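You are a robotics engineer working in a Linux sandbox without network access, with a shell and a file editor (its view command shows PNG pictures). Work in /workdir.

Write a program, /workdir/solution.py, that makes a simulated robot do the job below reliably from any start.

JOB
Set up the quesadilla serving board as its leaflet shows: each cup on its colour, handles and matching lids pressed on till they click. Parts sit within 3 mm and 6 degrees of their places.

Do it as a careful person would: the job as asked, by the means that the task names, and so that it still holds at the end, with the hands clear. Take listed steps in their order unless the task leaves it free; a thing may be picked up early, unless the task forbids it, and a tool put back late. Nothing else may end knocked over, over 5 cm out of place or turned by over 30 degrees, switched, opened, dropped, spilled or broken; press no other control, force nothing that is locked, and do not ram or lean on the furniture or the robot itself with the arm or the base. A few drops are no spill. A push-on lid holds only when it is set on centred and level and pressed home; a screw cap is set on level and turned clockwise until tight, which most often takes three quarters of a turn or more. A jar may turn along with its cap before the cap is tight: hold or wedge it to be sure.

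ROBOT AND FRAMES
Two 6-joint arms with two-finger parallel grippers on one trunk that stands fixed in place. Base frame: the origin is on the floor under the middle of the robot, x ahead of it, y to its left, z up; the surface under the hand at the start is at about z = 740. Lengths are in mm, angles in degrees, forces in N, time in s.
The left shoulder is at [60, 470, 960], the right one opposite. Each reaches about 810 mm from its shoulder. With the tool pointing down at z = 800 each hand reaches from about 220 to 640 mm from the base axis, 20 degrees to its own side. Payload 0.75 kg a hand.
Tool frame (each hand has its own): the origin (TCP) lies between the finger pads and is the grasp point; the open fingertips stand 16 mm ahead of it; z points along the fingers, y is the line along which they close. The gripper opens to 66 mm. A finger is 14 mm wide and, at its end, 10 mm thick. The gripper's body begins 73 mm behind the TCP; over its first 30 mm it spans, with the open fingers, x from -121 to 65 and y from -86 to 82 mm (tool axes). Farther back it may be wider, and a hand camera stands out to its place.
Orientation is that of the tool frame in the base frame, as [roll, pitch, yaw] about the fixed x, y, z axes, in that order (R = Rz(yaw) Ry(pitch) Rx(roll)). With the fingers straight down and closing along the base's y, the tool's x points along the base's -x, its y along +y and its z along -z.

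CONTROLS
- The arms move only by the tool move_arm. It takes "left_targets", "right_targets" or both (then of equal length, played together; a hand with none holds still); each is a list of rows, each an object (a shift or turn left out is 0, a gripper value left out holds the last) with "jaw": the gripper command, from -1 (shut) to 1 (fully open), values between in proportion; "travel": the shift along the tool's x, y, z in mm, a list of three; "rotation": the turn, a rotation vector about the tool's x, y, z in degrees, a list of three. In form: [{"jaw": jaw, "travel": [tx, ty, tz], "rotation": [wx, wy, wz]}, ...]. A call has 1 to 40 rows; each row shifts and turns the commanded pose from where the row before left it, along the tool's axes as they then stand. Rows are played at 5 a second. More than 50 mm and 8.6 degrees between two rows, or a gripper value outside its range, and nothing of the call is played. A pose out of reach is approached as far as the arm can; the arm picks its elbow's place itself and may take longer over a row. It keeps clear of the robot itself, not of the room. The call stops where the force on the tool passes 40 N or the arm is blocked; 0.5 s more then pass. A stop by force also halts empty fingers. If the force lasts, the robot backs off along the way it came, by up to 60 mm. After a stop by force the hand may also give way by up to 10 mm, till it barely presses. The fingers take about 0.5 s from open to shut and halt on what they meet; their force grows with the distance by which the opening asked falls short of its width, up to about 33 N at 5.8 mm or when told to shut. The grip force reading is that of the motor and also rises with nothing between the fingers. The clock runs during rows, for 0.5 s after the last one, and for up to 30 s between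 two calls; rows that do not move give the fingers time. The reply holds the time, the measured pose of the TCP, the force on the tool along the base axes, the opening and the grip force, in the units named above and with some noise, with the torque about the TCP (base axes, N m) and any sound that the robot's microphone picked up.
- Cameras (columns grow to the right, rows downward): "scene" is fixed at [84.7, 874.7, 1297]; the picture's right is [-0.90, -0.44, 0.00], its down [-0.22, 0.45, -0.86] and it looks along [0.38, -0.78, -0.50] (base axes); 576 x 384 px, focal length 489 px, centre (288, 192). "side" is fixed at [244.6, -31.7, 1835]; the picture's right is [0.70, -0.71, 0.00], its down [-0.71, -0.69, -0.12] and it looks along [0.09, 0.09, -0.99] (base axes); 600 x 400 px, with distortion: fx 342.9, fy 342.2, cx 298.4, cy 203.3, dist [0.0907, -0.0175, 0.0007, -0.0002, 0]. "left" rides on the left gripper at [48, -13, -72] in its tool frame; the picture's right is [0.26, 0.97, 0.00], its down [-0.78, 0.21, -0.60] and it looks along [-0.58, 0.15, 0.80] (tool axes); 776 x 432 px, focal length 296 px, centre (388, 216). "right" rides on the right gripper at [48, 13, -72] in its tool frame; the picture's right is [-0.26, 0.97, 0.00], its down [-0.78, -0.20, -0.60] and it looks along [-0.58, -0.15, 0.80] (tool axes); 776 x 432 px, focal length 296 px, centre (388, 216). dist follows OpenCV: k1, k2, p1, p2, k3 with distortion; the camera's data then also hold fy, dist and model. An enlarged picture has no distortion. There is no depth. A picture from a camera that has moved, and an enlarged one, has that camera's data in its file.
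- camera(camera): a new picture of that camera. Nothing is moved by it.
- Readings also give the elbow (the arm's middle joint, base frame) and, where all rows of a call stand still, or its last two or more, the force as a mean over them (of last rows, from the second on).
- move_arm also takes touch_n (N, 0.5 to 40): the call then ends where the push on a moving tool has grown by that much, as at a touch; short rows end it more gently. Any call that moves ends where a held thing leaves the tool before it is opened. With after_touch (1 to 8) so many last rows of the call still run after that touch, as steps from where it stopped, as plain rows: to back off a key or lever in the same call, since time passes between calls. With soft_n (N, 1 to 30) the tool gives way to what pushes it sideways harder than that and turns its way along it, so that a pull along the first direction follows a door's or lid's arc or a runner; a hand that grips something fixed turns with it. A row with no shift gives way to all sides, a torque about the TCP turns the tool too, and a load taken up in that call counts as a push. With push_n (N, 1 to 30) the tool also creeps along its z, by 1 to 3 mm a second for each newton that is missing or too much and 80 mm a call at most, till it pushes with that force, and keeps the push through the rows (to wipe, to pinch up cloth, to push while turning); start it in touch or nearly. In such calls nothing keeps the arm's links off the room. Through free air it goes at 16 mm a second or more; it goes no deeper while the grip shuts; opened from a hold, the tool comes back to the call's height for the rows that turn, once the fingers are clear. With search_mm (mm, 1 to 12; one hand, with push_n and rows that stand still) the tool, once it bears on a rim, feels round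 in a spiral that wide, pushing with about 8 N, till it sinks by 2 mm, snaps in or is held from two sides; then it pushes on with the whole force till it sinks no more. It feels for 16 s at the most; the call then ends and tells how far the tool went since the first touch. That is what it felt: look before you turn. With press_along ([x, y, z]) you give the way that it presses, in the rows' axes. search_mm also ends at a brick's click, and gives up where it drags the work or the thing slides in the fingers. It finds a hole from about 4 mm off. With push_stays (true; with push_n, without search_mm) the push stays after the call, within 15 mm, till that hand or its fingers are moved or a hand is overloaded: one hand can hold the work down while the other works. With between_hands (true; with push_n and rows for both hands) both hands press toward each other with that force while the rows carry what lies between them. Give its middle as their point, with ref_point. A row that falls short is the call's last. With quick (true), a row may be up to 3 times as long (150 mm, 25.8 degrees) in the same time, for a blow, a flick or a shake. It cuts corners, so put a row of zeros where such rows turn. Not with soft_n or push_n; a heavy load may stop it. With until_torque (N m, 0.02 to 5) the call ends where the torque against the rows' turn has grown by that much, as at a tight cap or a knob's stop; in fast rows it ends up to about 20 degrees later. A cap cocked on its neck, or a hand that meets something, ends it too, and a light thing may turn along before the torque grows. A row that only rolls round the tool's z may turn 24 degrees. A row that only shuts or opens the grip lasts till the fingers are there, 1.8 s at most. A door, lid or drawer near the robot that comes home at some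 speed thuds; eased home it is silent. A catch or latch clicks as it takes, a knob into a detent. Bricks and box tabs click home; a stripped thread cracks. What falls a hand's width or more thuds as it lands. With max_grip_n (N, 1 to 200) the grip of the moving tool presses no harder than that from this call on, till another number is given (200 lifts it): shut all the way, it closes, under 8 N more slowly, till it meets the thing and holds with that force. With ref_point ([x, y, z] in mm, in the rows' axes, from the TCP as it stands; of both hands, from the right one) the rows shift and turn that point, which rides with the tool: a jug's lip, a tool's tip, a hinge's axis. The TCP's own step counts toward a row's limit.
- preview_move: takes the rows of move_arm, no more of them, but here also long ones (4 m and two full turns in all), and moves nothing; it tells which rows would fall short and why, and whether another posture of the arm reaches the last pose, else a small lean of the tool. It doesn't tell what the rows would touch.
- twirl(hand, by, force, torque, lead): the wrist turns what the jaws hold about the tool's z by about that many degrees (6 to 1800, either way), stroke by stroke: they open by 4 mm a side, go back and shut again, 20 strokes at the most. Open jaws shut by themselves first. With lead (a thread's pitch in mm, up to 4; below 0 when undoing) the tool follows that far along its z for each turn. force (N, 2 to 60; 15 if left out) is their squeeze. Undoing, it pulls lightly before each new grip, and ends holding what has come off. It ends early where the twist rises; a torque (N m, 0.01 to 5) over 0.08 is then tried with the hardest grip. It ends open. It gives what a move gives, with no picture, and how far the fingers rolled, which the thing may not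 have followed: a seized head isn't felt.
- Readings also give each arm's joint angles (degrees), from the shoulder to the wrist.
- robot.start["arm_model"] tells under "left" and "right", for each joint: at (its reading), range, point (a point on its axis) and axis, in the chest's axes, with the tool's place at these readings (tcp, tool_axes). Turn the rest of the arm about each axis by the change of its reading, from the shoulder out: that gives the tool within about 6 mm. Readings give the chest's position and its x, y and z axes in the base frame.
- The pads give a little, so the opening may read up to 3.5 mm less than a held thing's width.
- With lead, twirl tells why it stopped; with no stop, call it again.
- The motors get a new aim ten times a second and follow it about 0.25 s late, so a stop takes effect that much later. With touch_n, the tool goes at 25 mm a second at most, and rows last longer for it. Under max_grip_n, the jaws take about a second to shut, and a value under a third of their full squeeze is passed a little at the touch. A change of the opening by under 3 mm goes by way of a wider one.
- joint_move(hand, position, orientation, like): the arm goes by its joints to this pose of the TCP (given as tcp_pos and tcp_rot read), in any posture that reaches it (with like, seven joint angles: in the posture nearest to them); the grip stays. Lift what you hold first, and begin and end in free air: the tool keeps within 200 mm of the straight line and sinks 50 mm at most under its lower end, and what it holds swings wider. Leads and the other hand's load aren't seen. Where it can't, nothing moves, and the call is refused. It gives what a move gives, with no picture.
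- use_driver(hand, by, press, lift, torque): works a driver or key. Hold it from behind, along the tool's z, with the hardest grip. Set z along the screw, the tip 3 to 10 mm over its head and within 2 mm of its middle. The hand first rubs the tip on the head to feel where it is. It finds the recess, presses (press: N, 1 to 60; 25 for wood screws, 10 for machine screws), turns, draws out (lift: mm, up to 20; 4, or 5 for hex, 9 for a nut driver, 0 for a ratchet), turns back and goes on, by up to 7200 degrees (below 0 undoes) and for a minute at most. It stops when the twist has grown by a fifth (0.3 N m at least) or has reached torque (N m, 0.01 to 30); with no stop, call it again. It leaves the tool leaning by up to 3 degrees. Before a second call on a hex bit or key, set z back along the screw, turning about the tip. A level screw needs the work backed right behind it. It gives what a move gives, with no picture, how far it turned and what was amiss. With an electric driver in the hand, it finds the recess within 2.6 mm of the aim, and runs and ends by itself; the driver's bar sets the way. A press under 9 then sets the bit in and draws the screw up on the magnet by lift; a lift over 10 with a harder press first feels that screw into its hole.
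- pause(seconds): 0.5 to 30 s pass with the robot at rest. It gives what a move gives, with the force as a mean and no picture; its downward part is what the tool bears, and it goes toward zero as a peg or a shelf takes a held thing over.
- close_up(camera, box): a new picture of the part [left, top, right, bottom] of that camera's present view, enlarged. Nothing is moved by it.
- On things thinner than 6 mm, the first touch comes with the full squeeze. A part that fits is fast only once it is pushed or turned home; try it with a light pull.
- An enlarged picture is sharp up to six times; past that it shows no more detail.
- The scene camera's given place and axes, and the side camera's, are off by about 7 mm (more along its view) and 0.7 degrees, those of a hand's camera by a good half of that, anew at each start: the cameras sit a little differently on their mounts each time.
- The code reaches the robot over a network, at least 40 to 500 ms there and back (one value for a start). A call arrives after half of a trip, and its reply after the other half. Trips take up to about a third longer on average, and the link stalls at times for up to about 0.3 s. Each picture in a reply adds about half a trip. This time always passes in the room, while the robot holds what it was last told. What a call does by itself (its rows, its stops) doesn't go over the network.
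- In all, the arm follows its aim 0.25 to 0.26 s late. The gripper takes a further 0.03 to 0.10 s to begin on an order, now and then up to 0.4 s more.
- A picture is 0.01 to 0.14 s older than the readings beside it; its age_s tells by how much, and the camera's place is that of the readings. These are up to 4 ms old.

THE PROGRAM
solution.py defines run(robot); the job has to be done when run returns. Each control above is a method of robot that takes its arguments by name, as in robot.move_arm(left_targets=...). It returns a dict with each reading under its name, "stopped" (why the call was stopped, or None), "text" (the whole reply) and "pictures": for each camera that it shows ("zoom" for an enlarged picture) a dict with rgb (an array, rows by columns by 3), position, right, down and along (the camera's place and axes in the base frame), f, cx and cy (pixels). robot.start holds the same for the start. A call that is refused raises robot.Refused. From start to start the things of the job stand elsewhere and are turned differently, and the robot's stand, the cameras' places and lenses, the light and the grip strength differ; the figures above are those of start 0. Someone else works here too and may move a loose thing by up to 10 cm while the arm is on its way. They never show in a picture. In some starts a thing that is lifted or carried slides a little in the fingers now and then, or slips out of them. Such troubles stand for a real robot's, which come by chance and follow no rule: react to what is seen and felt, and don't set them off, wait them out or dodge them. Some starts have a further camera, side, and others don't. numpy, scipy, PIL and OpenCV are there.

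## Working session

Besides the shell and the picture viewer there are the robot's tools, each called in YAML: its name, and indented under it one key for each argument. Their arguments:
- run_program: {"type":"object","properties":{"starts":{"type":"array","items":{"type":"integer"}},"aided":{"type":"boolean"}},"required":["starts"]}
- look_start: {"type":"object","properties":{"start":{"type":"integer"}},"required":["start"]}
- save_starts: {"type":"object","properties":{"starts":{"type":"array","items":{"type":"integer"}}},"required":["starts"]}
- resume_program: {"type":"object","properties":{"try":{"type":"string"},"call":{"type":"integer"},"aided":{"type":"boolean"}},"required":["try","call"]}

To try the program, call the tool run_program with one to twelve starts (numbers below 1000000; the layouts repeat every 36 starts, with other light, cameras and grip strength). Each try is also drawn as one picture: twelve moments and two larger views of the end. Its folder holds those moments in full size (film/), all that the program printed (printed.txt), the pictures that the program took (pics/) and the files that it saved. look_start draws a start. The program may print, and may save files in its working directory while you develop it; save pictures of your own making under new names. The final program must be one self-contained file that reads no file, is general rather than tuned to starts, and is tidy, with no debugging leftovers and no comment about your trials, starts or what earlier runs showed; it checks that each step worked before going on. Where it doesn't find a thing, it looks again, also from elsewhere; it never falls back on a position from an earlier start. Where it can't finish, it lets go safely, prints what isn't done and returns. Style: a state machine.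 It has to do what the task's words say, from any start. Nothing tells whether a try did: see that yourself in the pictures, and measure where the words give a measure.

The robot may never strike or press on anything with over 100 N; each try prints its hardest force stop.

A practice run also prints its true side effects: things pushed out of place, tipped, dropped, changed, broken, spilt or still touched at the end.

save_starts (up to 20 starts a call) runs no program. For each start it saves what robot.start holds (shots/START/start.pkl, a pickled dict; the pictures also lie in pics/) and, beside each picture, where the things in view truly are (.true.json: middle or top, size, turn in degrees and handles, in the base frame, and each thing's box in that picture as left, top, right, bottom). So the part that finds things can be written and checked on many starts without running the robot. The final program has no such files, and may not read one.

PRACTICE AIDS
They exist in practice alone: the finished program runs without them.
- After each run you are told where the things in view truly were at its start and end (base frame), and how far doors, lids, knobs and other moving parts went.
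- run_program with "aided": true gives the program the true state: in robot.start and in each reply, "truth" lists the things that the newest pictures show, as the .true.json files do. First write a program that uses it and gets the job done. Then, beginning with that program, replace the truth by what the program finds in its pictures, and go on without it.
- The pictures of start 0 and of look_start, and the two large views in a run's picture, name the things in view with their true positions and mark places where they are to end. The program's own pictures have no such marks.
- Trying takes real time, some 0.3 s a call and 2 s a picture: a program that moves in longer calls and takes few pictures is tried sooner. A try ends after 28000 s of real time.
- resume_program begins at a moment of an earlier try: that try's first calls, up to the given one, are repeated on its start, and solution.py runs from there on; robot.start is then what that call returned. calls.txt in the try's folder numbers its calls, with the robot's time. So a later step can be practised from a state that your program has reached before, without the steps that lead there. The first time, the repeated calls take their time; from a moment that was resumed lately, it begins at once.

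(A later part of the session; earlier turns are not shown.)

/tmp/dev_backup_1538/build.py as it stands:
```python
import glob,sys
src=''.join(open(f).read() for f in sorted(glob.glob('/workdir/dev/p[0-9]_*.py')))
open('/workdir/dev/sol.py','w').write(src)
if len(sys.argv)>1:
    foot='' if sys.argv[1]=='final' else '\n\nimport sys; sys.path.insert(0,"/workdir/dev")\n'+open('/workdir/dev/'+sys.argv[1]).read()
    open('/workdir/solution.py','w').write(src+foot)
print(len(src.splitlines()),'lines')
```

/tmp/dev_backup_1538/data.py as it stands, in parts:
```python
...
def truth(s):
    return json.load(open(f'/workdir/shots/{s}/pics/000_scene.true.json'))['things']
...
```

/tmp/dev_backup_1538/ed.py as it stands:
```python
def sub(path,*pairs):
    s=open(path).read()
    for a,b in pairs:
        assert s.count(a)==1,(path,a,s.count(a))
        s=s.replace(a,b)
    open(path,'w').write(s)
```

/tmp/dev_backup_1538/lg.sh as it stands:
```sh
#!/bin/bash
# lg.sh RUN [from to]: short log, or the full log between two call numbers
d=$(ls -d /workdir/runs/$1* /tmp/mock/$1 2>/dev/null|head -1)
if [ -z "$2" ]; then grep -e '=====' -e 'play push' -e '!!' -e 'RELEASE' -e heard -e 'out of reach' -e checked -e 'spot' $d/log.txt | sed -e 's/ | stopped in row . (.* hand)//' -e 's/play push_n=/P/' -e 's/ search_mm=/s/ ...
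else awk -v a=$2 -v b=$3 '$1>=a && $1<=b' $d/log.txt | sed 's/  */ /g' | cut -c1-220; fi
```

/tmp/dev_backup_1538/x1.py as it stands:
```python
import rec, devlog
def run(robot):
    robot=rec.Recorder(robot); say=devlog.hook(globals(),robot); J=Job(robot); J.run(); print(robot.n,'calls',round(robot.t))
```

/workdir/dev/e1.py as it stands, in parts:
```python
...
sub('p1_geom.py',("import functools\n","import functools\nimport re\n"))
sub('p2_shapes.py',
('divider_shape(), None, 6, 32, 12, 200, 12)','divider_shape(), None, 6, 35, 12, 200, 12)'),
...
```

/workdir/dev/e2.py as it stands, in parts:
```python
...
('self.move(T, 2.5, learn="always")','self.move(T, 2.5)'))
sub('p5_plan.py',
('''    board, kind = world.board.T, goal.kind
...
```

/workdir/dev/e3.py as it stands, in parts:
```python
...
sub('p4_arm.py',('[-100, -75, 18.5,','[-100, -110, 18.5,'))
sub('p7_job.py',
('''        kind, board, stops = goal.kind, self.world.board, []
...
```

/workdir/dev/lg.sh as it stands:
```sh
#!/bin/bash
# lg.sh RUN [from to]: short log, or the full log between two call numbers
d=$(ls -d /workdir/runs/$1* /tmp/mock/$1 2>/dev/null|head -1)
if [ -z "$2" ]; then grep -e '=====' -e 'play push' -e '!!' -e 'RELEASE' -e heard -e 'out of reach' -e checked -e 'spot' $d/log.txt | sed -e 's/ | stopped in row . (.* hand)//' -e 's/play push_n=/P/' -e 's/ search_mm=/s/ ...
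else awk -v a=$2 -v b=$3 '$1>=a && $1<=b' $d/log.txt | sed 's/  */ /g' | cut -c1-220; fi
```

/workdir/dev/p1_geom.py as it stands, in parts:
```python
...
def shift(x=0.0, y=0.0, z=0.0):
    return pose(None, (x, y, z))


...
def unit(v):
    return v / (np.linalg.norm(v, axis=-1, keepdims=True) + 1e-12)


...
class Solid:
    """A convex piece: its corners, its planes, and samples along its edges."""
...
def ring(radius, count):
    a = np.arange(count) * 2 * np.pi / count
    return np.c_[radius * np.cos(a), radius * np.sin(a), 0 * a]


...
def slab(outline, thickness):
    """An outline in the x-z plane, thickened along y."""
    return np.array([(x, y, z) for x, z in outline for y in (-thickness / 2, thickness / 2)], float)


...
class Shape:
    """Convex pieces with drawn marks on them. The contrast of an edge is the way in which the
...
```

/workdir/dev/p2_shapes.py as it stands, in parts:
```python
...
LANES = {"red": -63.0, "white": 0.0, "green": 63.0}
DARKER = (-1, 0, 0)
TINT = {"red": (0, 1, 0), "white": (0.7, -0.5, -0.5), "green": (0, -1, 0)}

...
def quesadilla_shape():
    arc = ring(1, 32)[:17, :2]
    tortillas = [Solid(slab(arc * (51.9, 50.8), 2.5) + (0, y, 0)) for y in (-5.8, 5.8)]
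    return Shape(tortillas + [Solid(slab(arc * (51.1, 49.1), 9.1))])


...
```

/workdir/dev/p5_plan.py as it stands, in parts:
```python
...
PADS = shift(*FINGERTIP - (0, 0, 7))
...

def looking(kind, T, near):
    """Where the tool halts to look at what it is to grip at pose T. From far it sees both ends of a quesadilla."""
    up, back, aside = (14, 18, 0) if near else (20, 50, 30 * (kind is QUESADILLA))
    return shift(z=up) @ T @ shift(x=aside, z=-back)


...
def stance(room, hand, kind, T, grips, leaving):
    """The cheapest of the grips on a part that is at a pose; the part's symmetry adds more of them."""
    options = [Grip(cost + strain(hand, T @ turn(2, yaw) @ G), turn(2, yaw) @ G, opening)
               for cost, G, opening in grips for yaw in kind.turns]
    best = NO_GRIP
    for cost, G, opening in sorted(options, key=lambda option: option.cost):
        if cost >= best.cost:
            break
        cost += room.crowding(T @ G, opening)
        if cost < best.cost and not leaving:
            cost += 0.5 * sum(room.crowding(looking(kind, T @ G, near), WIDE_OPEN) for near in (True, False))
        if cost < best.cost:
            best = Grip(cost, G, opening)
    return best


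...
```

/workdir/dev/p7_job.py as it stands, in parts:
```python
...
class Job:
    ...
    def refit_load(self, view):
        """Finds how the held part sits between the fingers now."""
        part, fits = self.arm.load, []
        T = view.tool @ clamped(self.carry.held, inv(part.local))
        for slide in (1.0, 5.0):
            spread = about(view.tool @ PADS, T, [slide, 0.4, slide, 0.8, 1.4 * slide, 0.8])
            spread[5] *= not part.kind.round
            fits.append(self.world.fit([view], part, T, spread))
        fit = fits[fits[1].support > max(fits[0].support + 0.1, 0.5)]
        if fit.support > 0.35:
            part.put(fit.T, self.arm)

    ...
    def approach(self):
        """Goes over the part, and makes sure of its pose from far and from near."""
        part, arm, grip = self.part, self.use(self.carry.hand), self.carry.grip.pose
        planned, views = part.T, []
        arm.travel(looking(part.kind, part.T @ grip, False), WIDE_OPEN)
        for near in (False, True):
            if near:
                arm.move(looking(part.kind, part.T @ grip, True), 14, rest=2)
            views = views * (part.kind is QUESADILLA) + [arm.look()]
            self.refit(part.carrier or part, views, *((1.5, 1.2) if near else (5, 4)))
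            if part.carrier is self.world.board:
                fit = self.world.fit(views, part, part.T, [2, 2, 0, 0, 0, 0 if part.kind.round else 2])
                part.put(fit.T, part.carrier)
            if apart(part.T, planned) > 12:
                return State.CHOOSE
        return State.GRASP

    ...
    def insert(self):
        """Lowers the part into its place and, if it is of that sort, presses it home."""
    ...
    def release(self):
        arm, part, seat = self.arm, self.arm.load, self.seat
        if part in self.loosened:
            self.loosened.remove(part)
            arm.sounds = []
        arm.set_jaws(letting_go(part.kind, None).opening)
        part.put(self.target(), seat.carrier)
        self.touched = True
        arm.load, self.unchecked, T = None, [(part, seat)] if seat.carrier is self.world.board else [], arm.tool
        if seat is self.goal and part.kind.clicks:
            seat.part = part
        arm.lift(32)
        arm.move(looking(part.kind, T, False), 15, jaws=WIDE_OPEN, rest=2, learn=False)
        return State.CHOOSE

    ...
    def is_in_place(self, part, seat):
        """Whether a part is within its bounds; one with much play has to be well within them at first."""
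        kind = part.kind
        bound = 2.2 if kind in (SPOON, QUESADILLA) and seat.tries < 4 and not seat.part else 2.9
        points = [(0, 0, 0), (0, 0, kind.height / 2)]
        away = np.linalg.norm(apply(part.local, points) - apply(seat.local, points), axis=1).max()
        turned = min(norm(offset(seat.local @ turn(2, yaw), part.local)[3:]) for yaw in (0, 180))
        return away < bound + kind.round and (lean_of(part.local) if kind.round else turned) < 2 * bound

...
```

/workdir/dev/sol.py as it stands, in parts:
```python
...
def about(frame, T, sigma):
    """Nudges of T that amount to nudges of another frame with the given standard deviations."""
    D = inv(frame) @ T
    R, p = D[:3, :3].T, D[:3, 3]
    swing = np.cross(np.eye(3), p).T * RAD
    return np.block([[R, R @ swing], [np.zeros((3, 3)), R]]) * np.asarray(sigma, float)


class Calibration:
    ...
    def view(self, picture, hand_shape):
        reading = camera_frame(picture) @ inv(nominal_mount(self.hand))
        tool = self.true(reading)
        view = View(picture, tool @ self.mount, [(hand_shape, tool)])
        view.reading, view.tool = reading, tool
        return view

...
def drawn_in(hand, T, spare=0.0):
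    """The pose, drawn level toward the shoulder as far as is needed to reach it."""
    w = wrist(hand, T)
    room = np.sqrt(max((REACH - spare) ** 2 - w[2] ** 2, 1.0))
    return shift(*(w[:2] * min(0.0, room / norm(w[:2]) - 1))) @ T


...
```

```bash
cd /workdir/dev; cat > /tmp/e.py <<'EOF'
import sys; sys.path.insert(0,'/workdir/dev')
from ed import sub
sub('p2_shapes.py',
('''    arc = ring(1, 32)[:17, :2]
    tortillas = [Solid(slab(arc * (51.9, 50.8), 2.5) + (0, y, 0)) for y in (-5.8, 5.8)]
    return Shape(tortillas + [Solid(slab(arc * (51.1, 49.1), 9.1))])
''','''    arc, inner = (ring(1, 32)[:17, :2] * size for size in ((51.9, 50.8), (51.1, 49.1)))
    seams = [np.r_[np.insert(a + t * (b - a), 1, side * 4.6), np.insert(unit(b - a), 1, 0), 0, -side, 0, YELLOWER, 1]
             for side in (1, -1) for a, b in zip(arc, arc[1:]) for t in (1 / 6, 3 / 6, 5 / 6)]
    layers = [Solid(slab(inner, 9.1), 0.7)] + [Solid(slab(arc, 2.8) + (0, y, 0)) for y in (-5.95, 5.95)]
    return Shape(layers, [np.array(seams)], [YELLOWER, (0, 0, 0), (0, 0, 0)], crease=0)
'''),
('DARKER = (-1, 0, 0)\n','DARKER, YELLOWER = (-1, 0, 0), (0, 0, 1)\n'))
sub('p7_job.py',('bound = 2.2 if','bound = 1.9 if'))
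EOF
python /tmp/e.py; python build.py x1.py; (OMP_NUM_THREADS=1 python mock.py 3 > /tmp/m3.txt 2>&1 &) ; OMP_NUM_THREADS=1 python tworld.py 0 1 2 3 4 5 6 7 2>&1 | tail -30; bash lg.sh 018_start1 323 337; sleep 120; cat /tmp/m3.txt
```

```text
1748 lines
0 [411. 115.] Dl0/0 Dl0/0 Dl0/0 Dl7/0 Dl0/0 Cr16/1 Cr24/4~9 Cr24/1 Sl24/2 Sl7/1 Sl0/0 Ql0/1 Ql0/2 Ql0/2 Ql32/14t36 5s
1 [389. -75.] Dl7/1> Dr16/1 Dl16/3~12 Dl16/1 Dl7/0 Dl0/0 Cr0/0 Cr24/2 Cr0/0 Sr32/3 Sr48/6 Sl40/6 Ql32/7~39 Ql16/4 Ql16/3 Ql32/6 6s
2 [381. -93.] Dl16/1> Dr7/0 Dl24/4 Dl16/2 Dl7/1 Dl7/0 Cr0/0 Cr32/3 Cr0/0 Sr32/3 Sr48/6 Sl0/0> Sr32/3 Qr32/7 Ql16/5 Ql16/3 Ql24/4 6s
3 [395. -80.] Dl7/1> Dr16/1 Dl24/3 Dl16/1 Dl7/1 Dl7/0 Cr0/0 Cr16/1 Cr0/0 Sr32/2 Sr40/5 Sl0/0> Sr32/3 Qr32/5 Ql16/5 Ql32/5 Ql32/12t36 8s
4 [386. 115.] Dl0/0 Dl0/0 Dl7/0 Dl7/0 Dl0/0 Cl24/2 Cl24/1 Cr24/1 Sl16/2 Sl7/1 Sl0/0 Ql0/1 Ql0/2 Ql24/5 Ql24/11t24~7 6s
5 [398.  77.] Dl0/0 Dl0/0 Dl0/0 Dl0/0 Dl0/0 Cr7/0 Cr24/1 Cr24/1 Sl32/3 Sl16/1 Sl7/1 Ql0/1 Ql0/2 Ql0/2 Ql16/3 5s
6 [412.  18.] Dl7/1 Dl0/0 Dl0/0 Dl0/0 Dl0/0 Cr16/1 Cr0/0 Cr7/1 Sl24/2> Sr7/0 Sl32/4 Sl24/2 Ql0/2 Ql16/3 Ql40/7 Qr24/3> Ql0/2 9s
7 [388. 127.] Dl0/0 Dl0/0 Dl0/0 Dl0/0 Dl0/0 Cr16/0 Cr32/3 Cl24/2 Sl16/1 Sl7/0 Sl0/0 Ql0/1 Ql0/2 Ql0/2 Ql7/5~1 6s
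323 fit 106 board sup 0.65 seen 465 share 0.81 d [0.2 0.3 1.0 0.0 0.1 0.0] at [387.0 -72.1 765.0]
323 fit 107 red cup sup 0.92 seen 132 share 1.00 d [-0.4 -0.5 -0.9 -0.3 -0.0 0.0] at [ 329.1 -132.0 755.0]
323 checked red cup [ 0.6 0.1 -0.9 -0.1 -0.3 135.0] ok
323 ===== white cup from [589.5 -98.8 740.0] to [54.0 0.0] right cost 1.9 lean 24 open 66
324 move r 10 [ 571.3 -109.4 844.2] err [ 3.3 2.0 -1.0] 0.1 Fz 1.9 op 65.9 
325 fit 108 white cup sup 0.76 seen 128 share 1.00 d [-1.2 0.6 -0.2 0.0 0.0 0.0] at [588.3 -98.2 739.8]
326 move r 3 [ 581.4 -102.2 808.8] err [-0.5 -1.3 -2.7] 0.5 Fz 0.9 op 65.9 
327 fit 109 white cup sup 0.12 seen 129 share 1.00 d [ 0.9 0.5 0.0 0.0 -0.0 0.0] at [589.2 -97.7 740.0]
327 !! APPROACH: the white cup is not where it was
327 -- RECOVER
329 move r 3 [ 581.2 -103.3 814.4] err [ 0.8 -1.4 2.0] 0.7 Fz -3.7 op 65.9 
330 move r 5 [ 581.2 -103.3 846.4] err [-0.2 -0.1 2.0] 0.6 Fz -3.0 op 65.9 
330 -- SEARCH
331 move r 1 [ 581.0 -103.4 865.9] err [ 0.1 -0.3 1.9] 0.1 Fz -3.3 op 65.9 
333 move r 11 [ 529.2 -136.5 979.8] err [-0.3 -1.0 2.2] 0.2 Fz -3.1 op 65.9 
335 move r 19 [ 547.1 -150.7 980.9] err [-1.0 -0.2 2.0] 0.4 Fz -0.1 op 65.9 
336 spot white cup 0.70(565,-181,0) 0.22(753,140,0) 0.21(765,-61,0) 0.21(737,30,0) 0.20(671,0,0) 0.20(756,-104,0) 0.17(748,100,0)
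336 ===== white cup from [ 565.3 -181.6 739.5] to [54.0 0.0] right cost 0.4 lean 8 open 66
337 move r 12 [ 561.1 -184.0 847.4] err [ 0.3 -1.5 2.4] 0.2 Fz 2.3 op 65.9 
```

```bash
cd /workdir/runs; grep -H '!!' */log.txt | cut -c1-150; grep -l -i "left the fingers\|slipped\|leaves the tool\|left the tool" */printed.txt */calls.txt; sleep 100; cat /tmp/m3.txt
```

```text
013_start9/log.txt:99 !! INSERT: the handle did not click
013_start9/log.txt:147 !! INSERT: the divider does not go down into its place
013_start9/log.txt:311 !! GRASP: the hand does not get to the white cup
013_start9/log.txt:324 !! GRASP: the hand does not get to the white cup
013_start9/log.txt:452 !! ALIGN: the board is not where it was
013_start9/log.txt:473 !! INSERT: the white lid did not click
013_start9/log.txt:528 !! INSERT: the spoon does not go down into its place
013_start9/log.txt:591 !! ALIGN: the board is not where it was
013_start9/log.txt:612 !! INSERT: the spoon does not go down into its place
013_start9/log.txt:621 !! ALIGN: the board is not where it was
013_start9/log.txt:692 !! INSERT: the board is not where it was
013_start9/log.txt:710 !! INSERT: the board is not where it was
013_start9/log.txt:728 !! INSERT: the board is not where it was
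013_start9/log.txt:788 !! GRASP: the fingers missed the quesadilla
013_start9/log.txt:880 !! Not done: a quesadilla is not in its place.
013_start9/log.txt:881 !! 881 calls 1518
015_start2/log.txt:386 !! GRASP: the hand does not get to the green lid
015_start2/log.txt:440 !! INSERT: the spoon does not go down into its place
015_start2/log.txt:512 !! INSERT: the spoon does not go down into its place
015_start2/log.txt:515 !! Not done: a spoon is not in its place.
015_start2/log.txt:515 !! Not done: a quesadilla is not in its place.
015_start2/log.txt:515 !! Not done: a quesadilla is not in its place.
015_start2/log.txt:515 !! Not done: a quesadilla is not in its place.
015_start2/log.txt:515 !! Not done: a quesadilla is not in its place.
015_start2/log.txt:525 !! 525 calls 908
016_start15/log.txt:416 !! INSERT: the green lid did not click
016_start15/log.txt:431 !! INSERT: the green lid did not click
016_start15/log.txt:445 !! INSERT: the green lid did not click
016_start15/log.txt:448 !! RECOVER: the right arm did not get there: it is held back
016_start15/log.txt:451 !! RECOVER: the right arm did not get there: it is held back
016_start15/log.txt:463 !! INSERT: the right arm did not get there: out of reach
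016_start15/log.txt:466 !! RECOVER: the right arm did not get there: out of reach
016_start15/log.txt:469 !! Not done: a green lid is not in its place.
016_start15/log.txt:469 !! Not done: a spoon is not in its place.
016_start15/log.txt:469 !! Not done: a spoon is not in its place.
016_start15/log.txt:469 !! Not done: a spoon is not in its place.
016_start15/log.txt:469 !! Not done: a quesadilla is not in its place.
016_start15/log.txt:469 !! Not done: a quesadilla is not in its place.
016_start15/log.txt:469 !! Not done: a quesadilla is not in its place.
016_start15/log.txt:469 !! Not done: a quesadilla is not in its place.
016_start15/log.txt:479 !! 479 calls 821
017_start5/log.txt:132 !! INSERT: the divider does not go down into its place
017_start5/log.txt:433 !! INSERT: the spoon does not go down into its place
017_start5/log.txt:450 !! INSERT: the spoon does not go down into its place
017_start5/log.txt:476 !! A spoon has not stayed where it was put.
017_start5/log.txt:834 !! Not done: a spoon is not in its place.
017_start5/log.txt:835 !! 835 calls 1276
018_start1/log.txt:275 !! INSERT: the divider does not go down into its place
018_start1/log.txt:327 !! APPROACH: the white cup is not where it was
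018_start1/log.txt:575 !! APPROACH: the quesadilla is not where it was
018_start1/log.txt:643 !! GRASP: the hand does not get to the quesadilla
018_start1/log.txt:685 !! GRASP: the hand does not get to the quesadilla
018_start1/log.txt:728 !! 728 calls 994
018_start9/log.txt:337 !! INSERT: the red cup does not go down into its place
018_start9/log.txt:401 !! INSERT: the green cup does not go down into its place
018_start9/log.txt:530 !! INSERT: the spoon does not go down into its place
018_start9/log.txt:757 !! 757 calls 1030
383 GRASP: the fingers missed the white lid
   mock 627 HIT quesadilla by right hand
   mock 629 HIT divider by held quesadilla
706 APPROACH: the left arm did not get there: out of reach
712 APPROACH: the left arm did not get there: out of reach
716 APPROACH: the left arm did not get there: out of reach
720 APPROACH: the left arm did not get there: out of reach
724 APPROACH: the left arm did not get there: out of reach
726 RECOVER: the left arm did not get there: out of reach
730 APPROACH: the left arm did not get there: out of reach
732 RECOVER: the left arm did not get there: out of reach
746 Not done: a quesadilla is not in its place.
start 3 {} ['quesadilla 28.3'] 747 calls 243s
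```

```bash
cd /workdir/dev; bash lg.sh 3_0 372 390; bash lg.sh 3_0 608 632; bash lg.sh 3_0 698 708
```

```text
372 move r 1 [ 331.2 -132.5 879.9] err [-0.9 0.3 0.4] 0.2 Fz 0 op 66.0 
374 move r 14 [ 616.9 -441.8 837.3] err [-0.1 0.6 0.5] 0.2 Fz 0 op 66.0 
375 fit 125 white lid sup 0.82 seen 98 share 1.00 d [ 0.4 -0.0 -0.8 0.0 0.1 0.0] at [ 622.2 -441.8 739.2]
376 move r 3 [ 621.7 -441.8 799.4] err [ 1.2 -0.2 1.3] 0.3 Fz 0 op 66.0 
377 fit 126 white lid sup 0.82 seen 98 share 1.00 d [ 0.1 -0.1 -0.7 0.0 0.1 0.0] at [ 622.2 -441.9 739.3]
377 -- GRASP
378 move r 4 [ 623.2 -441.9 787.6] err [ 0.5 -0.2 -0.5] 0.2 Fz 0 op 34.0 
379 move r 3 [ 624.3 -441.9 772.7] err [1.3 0.8 2.1] 0.5 Fz 0 op 34.0 
380 move r 3 [ 624.3 -441.9 767.7] err [ 1.8 -1.0 -0.4] 0.5 Fz 0 op 34.0 
381 move r 2 [ 624.3 -441.9 767.0] err [ 0.4 0.1 -0.8] 0.3 Fz 0 op 34.0 
382 play max_grip_n=200 [ 624.9 -441.7 766.2] op 32.6 grip 0 F [0 0 0] 
383 !! GRASP: the fingers missed the white lid
383 -- RECOVER
385 play max_grip_n=200.0 [ 624.9 -441.7 766.2] op 40.6 grip 0 F [0 0 0] 
386 move r 3 [ 624.9 -441.7 774.2] err [-0.6 0.7 5.1] 0.6 Fz 0 op 40.6 
387 move r 5 [ 624.9 -441.7 806.2] err [-3.4 0.5 0.2] 0.0 Fz 0 op 40.6 
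387 -- SEARCH
388 move r 2 [ 621.5 -441.2 865.0] err [-2.9 -0.3 1.9] 0.2 Fz 0 op 40.6 
390 move r 11 [ 590.1 -440.7 987.9] err [0.7 0.0 4.0] 0.5 Fz 0 op 66.0 
608 move l 4 [396.1 -40.5 855.8] err [ 0.2 1.1 -0.6] 0.2 Fz 0 op 13.8 
609 move l 11 [396.1 -40.5 822.8] err [ 1.6 -1.1 2.8] 0.4 Fz 0 op 13.8 
610 move l 3 [396.1 -40.5 819.8] err [ 0.7 -0.0 -0.9] 0.2 Fz 0 op 13.8 
610 -- RELEASE height 0.1 off [ 0.8 -0.1]
611 play max_grip_n=200.0 [397.1 -40.8 819.3] op 21.0 grip 0 F [0 0 0] 
612 move l 3 [397.1 -40.8 827.3] err [ 0.6 -0.2 4.1] 0.6 Fz 0 op 21.0 
613 move l 4 [397.1 -40.8 851.3] err [0.1 0.1 4.5] 0.5 Fz 0 op 21.0 
614 move l 4 [354.5 -38.2 879.0] err [-2.1 -1.0 -0.2] 0.1 Fz 0 op 66.0 
614 -- CHECK
615 fit 214 board sup 0.73 seen 569 share 0.73 d [-0.0 0.0 -0.0 -0.0 0.0 -0.0] at [394.7 -79.9 764.0]
616 move l 17 [389.1 -41.5 882.7] err [ 0.1 -3.3 6.0] 1.0 Fz 0 op 66.0 
617 fit 215 board sup 0.69 seen 502 share 0.67 d [-0.1 -0.0 -0.0 -0.0 0.1 0.0] at [394.7 -79.8 764.0]
617 fit 216 quesadilla sup 0.78 seen 332 share 0.82 d [-0.3 3.0 0.0 -0.1 -0.0 -0.7] at [395.0 -43.4 764.0]
617 checked quesadilla [-0.3 3.0 0.0 -0.1 -0.0 -0.7] NOT OK
617 ===== quesadilla from [395.0 -43.4 764.0] to [-39.5 0.0] right cost 3.8 lean 8 open 25
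618 move l 18 [ 340.0 500.0 1030.0] err [-3.3 1.0 -4.2] 0.6 Fz 0 op 66.0 
619 move r 1 [ 339.3 -501.5 1028.1] err [-1.2 0.1 9.0] 1.5 Fz 0 op 66.0 
621 move r 16 [360.3 -43.2 882.7] err [-0.9 0.6 -0.5] 0.0 Fz 0 op 66.0 
622 fit 217 board sup 0.76 seen 581 share 0.76 d [ 0.1 -0.0 -0.1 -0.0 0.0 0.0] at [394.7 -79.9 763.9]
622 fit 218 quesadilla sup 0.87 seen 136 share 0.72 d [ 0.1 0.1 0.0 0.0 0.0 -0.1] at [394.9 -43.5 763.9]
623 move r 4 [394.4 -43.7 849.1] err [0.6 1.1 2.5] 0.5 Fz 0 op 66.0 
624 fit 219 board sup 0.77 seen 1030 share 0.67 d [ 0.0 -0.0 -0.1 -0.0 0.0 -0.0] at [394.7 -79.9 763.9]
624 fit 220 quesadilla sup 0.89 seen 246 share 0.65 d [-0.0 -0.0 0.0 0.0 -0.0 0.0] at [394.9 -43.5 764.0]
624 -- GRASP
625 move r 4 [395.8 -43.7 837.2] err [-0.1 -1.1 -2.1] 0.2 Fz 0 op 25.0 
626 move r 3 [396.9 -43.7 822.3] err [0.8 0.6 1.5] 0.3 Fz 0 op 25.0 
627 move r 3 [396.9 -43.7 817.3] err [ 0.4 -0.6 0.1] 0.2 Fz 0 op 25.0 
628 play max_grip_n=15 [397.3 -44.3 817.5] op 13.8 grip 0 F [0 0 0] 
629 move r 3 [397.3 -44.3 825.5] err [-1.1 -1.9 -3.4] 0.5 Fz 0 op 13.8 
630 move r 5 [397.3 -44.3 862.5] err [ 0.5 0.8 -1.9] 0.1 Fz 0 op 13.8 
630 -- ALIGN
631 move r 5 [396.9 -40.5 896.0] err [-1.2 -0.1 -6.2] 0.6 Fz 0 op 13.8 
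632 fit 221 quesadilla sup 0.87 seen 115 share 0.58 d [ 0.6 -0.1 0.4 0.0 -0.4 0.1] at [392.3 -40.8 836.7]
632 fit 222 quesadilla sup 0.88 seen 117 share 0.58 d [ 1.3 -0.1 1.2 0.1 -0.8 -0.0] at [391.6 -40.8 837.5]
632 fit 223 board sup 0.80 seen 455 share 0.60 d [-0.0 -0.0 -0.1 0.0 0.0 0.0] at [394.7 -79.9 763.9]
698 move r 4 [395.7 -10.6 848.7] err [-0.6 -0.1 -0.7] 0.2 Fz 0 op 21.0 
699 move r 4 [358.5 -10.7 881.7] err [-0.1 -2.3 -3.5] 0.6 Fz 0 op 66.0 
699 -- CHECK
700 fit 251 board sup 0.68 seen 594 share 0.75 d [-0.1 0.1 -0.1 -0.0 0.0 -0.0] at [394.8 -79.8 763.9]
701 move r 16 [394.9 2.5 881.9] err [ 1.1 -0.4 0.0] 0.3 Fz 0 op 66.0 
702 fit 252 board sup 0.76 seen 322 share 0.40 d [ 0.1 0.1 0.2 -0.0 -0.1 0.0] at [394.9 -79.9 764.2]
702 fit 253 quesadilla sup 0.93 seen 291 share 0.76 d [-0.5 -0.6 0.0 0.0 0.0 0.0] at [394.0 -10.8 764.2]
702 checked quesadilla [ 0.8 -0.6 0.0 0.0 0.0 0.0] ok
702 ===== quesadilla from [586.5 59.9 739.9] to [-97.5 0.0] left cost 14.7 lean 24 open 47
703 move r 17 [ 340.0 -500.0 1030.0] err [ 1.5 -0.4 -1.0] 0.3 Fz 0 op 66.0 
704 move l 1 [ 339.1 500.7 1030.5] err [-0.4 0.4 9.5] 1.8 Fz 0 op 66.0 
706 move l 32 [586.8 59.9 868.6] err [-2.3 -1.8 -1.9] 0.5 Fz 0 op 66.0 out of reach
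706 !! APPROACH: the left arm did not get there: out of reach
706 -- RECOVER
708 move l 3 [584.6 58.2 875.4] err [ 0.3 -1.2 2.4] 0.8 Fz 0 op 66.0 
```

```bash
cd /workdir/dev; bash lg.sh 3_0 592 608; bash lg.sh 3_0 | grep "checked ques"
```

```text
593 move l 13 [472.9 176.4 855.9] err [ 1.2 -1.2 -0.1] 0.3 Fz 0 op 66.0 
594 fit 206 quesadilla sup 0.81 seen 208 share 1.00 d [-0.4 -0.1 1.5 0.0 0.0 -0.1] at [515.2 172.9 743.5]
595 move l 4 [510.9 173.3 828.4] err [-2.5 1.0 -0.4] 0.3 Fz 0 op 66.0 
596 fit 207 quesadilla sup 0.79 seen 365 share 0.89 d [ 0.0 0.0 1.6 0.0 0.0 -0.0] at [515.1 172.8 743.6]
596 -- GRASP
597 move l 4 [513.6 173.0 816.8] err [ 1.2 0.5 -0.3] 0.0 Fz 0 op 25.0 
598 move l 3 [515.8 172.8 802.1] err [ 0.1 0.2 -0.6] 0.1 Fz 0 op 25.0 
599 move l 2 [515.8 172.8 797.1] err [ 1.0 -0.2 1.1] 0.2 Fz 0 op 25.0 
600 play max_grip_n=15 [516.8 172.6 798.2] op 13.8 grip 0 F [0 0 0] 
601 move l 3 [516.8 172.6 806.2] err [-0.2 -0.0 1.5] 0.1 Fz 0 op 13.8 
602 move l 5 [516.8 172.6 843.2] err [-0.9 0.4 1.0] 0.2 Fz 0 op 13.8 
602 -- ALIGN
603 move l 13 [396.4 -40.5 897.5] err [-1.6 1.3 -6.7] 0.8 Fz 0 op 13.8 
604 fit 208 quesadilla sup 0.73 seen 118 share 0.58 d [-0.5 -2.8 -0.0 -2.9 0.4 1.0] at [393.3 -35.6 836.2]
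604 fit 209 quesadilla sup 0.72 seen 119 share 0.59 d [-1.2 -2.8 -0.5 -2.8 0.7 0.9] at [393.9 -35.7 835.8]
604 fit 210 board sup 0.80 seen 371 share 0.49 d [-0.1 -0.1 -0.0 -0.0 0.0 -0.0] at [394.7 -79.9 764.0]
605 move l 4 [396.1 -40.5 863.8] err [ 0.4 -0.7 2.4] 0.2 Fz 0 op 13.8 
606 fit 211 quesadilla sup 0.68 seen 118 share 0.58 d [-0.0 -2.8 0.0 -2.9 -0.0 0.8] at [394.9 -41.1 811.4]
606 fit 212 quesadilla sup 0.68 seen 118 share 0.58 d [ 0.1 -2.7 0.1 -2.9 -0.1 0.8] at [394.9 -41.1 811.5]
606 fit 213 board sup 0.78 seen 436 share 0.56 d [ 0.0 0.1 -0.0 -0.0 0.0 0.0] at [394.7 -79.9 764.0]
607 move l 3 [396.1 -40.5 858.8] err [ 1.0 -1.2 6.3] 0.2 Fz 0 op 13.8 
607 -- INSERT
608 move l 4 [396.1 -40.5 855.8] err [ 0.2 1.1 -0.6] 0.2 Fz 0 op 13.8 
589 checked quesadilla [ 1.1 -0.1 -0.1 -0.1 -0.0 -0.2] ok
617 checked quesadilla [-0.3 3.0 0.0 -0.1 -0.0 -0.7] NOT OK
645 checked quesadilla [-0.4 0.5 0.1 0.1 0.0 0.1] ok
674 checked quesadilla [-1.9 -2.0 0.1 0.0 0.0 1.0] NOT OK
702 checked quesadilla [ 0.8 -0.6 0.0 0.0 0.0 0.0] ok
746 checked quesadilla [ 0.8 -0.6 0.0 0.1 0.0 0.1] ok
746 checked quesadilla [-0.5 0.5 0.1 -0.0 -0.0 0.1] ok
746 checked quesadilla [ 1.0 -0.1 0.0 -0.0 -0.0 -0.1] ok
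```

```bash
cd /workdir/dev; cat > /tmp/e.py <<'EOF'
import sys; sys.path.insert(0,'/workdir/dev')
from ed import sub
sub('p5_plan.py',
('def looking(kind, T, near):','def looking(hand, kind, T, near):'),
('    return shift(z=up) @ T @ shift(x=aside, z=-back)','    return drawn_in(hand, shift(z=up) @ T @ shift(x=aside, z=-back))'),
('looking(kind, T @ G, near)','looking(hand, kind, T @ G, near)'))
sub('p7_job.py',
('looking(part.kind, part.T @ grip, False)','looking(arm.hand, part.kind, part.T @ grip, False)'),
('looking(part.kind, part.T @ grip, True)','looking(arm.hand, part.kind, part.T @ grip, True)'),
('looking(part.kind, T, False)','looking(arm.hand, part.kind, T, False)'),
('''        for slide in (1.0, 5.0):
            spread = about(view.tool @ PADS, T, [slide, 0.4, slide, 0.8, 1.4 * slide, 0.8])
''','''        rock = 0.8 if part.kind.round else 0.5
        for slide in (1.0, 5.0):
            spread = about(view.tool @ PADS, T, [slide, 0.4, slide, rock, 1.4 * slide, rock])
'''))
EOF
python /tmp/e.py; python build.py x1.py; (OMP_NUM_THREADS=1 python mock.py 1 > /tmp/m1.txt 2>&1 &) ; OMP_NUM_THREADS=1 python mock.py 3; sleep 20; cat /tmp/m1.txt; bash lg.sh 3_0 | grep "checked [qs]"
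```

```text
1749 lines
532 GRASP: the hand does not get to the spoon
start 3 {} DONE 686 calls 191s
374 GRASP: the fingers missed the red lid
394 GRASP: the hand does not get to the red lid
   mock 397 HIT table by right
   mock 397 HIT red lid by right hand
464 GRASP: the fingers missed the green lid
   mock 681 HIT quesadilla by right hand
   mock 683 HIT divider by held quesadilla
463 checked spoon [ 0.0 0.1 0.0 -0.0 0.0 0.2] ok
490 checked spoon [-0.0 -0.1 0.0 0.2 -0.3 -0.3] ok
567 checked spoon [-0.0 -0.0 0.0 -0.0 -0.3 0.9] ok
593 checked quesadilla [ 0.5 -1.3 0.1 -0.3 0.0 0.3] ok
622 checked quesadilla [-1.2 0.3 0.1 -0.4 0.0 0.2] ok
648 checked quesadilla [-0.4 -0.2 0.0 -0.3 -0.0 -0.2] ok
674 checked quesadilla [ 0.8 -0.5 -0.0 0.1 0.0 -0.4] ok
681 checked spoon [-0.4 -0.1 -0.0 0.0 -0.2 1.3] ok
681 checked spoon [-0.0 -0.2 0.0 0.2 -0.2 -0.1] ok
681 checked spoon [ 0.1 0.2 -0.0 -0.2 0.0 0.3] ok
685 checked quesadilla [ 0.9 -0.6 -0.0 -0.0 0.0 -0.4] ok
685 checked quesadilla [-0.5 -0.1 0.0 -0.1 -0.0 -0.3] ok
685 checked quesadilla [-1.2 0.6 0.1 -0.1 -0.0 0.0] ok
685 checked quesadilla [ 0.6 -1.2 0.1 -0.1 0.0 0.3] ok
```

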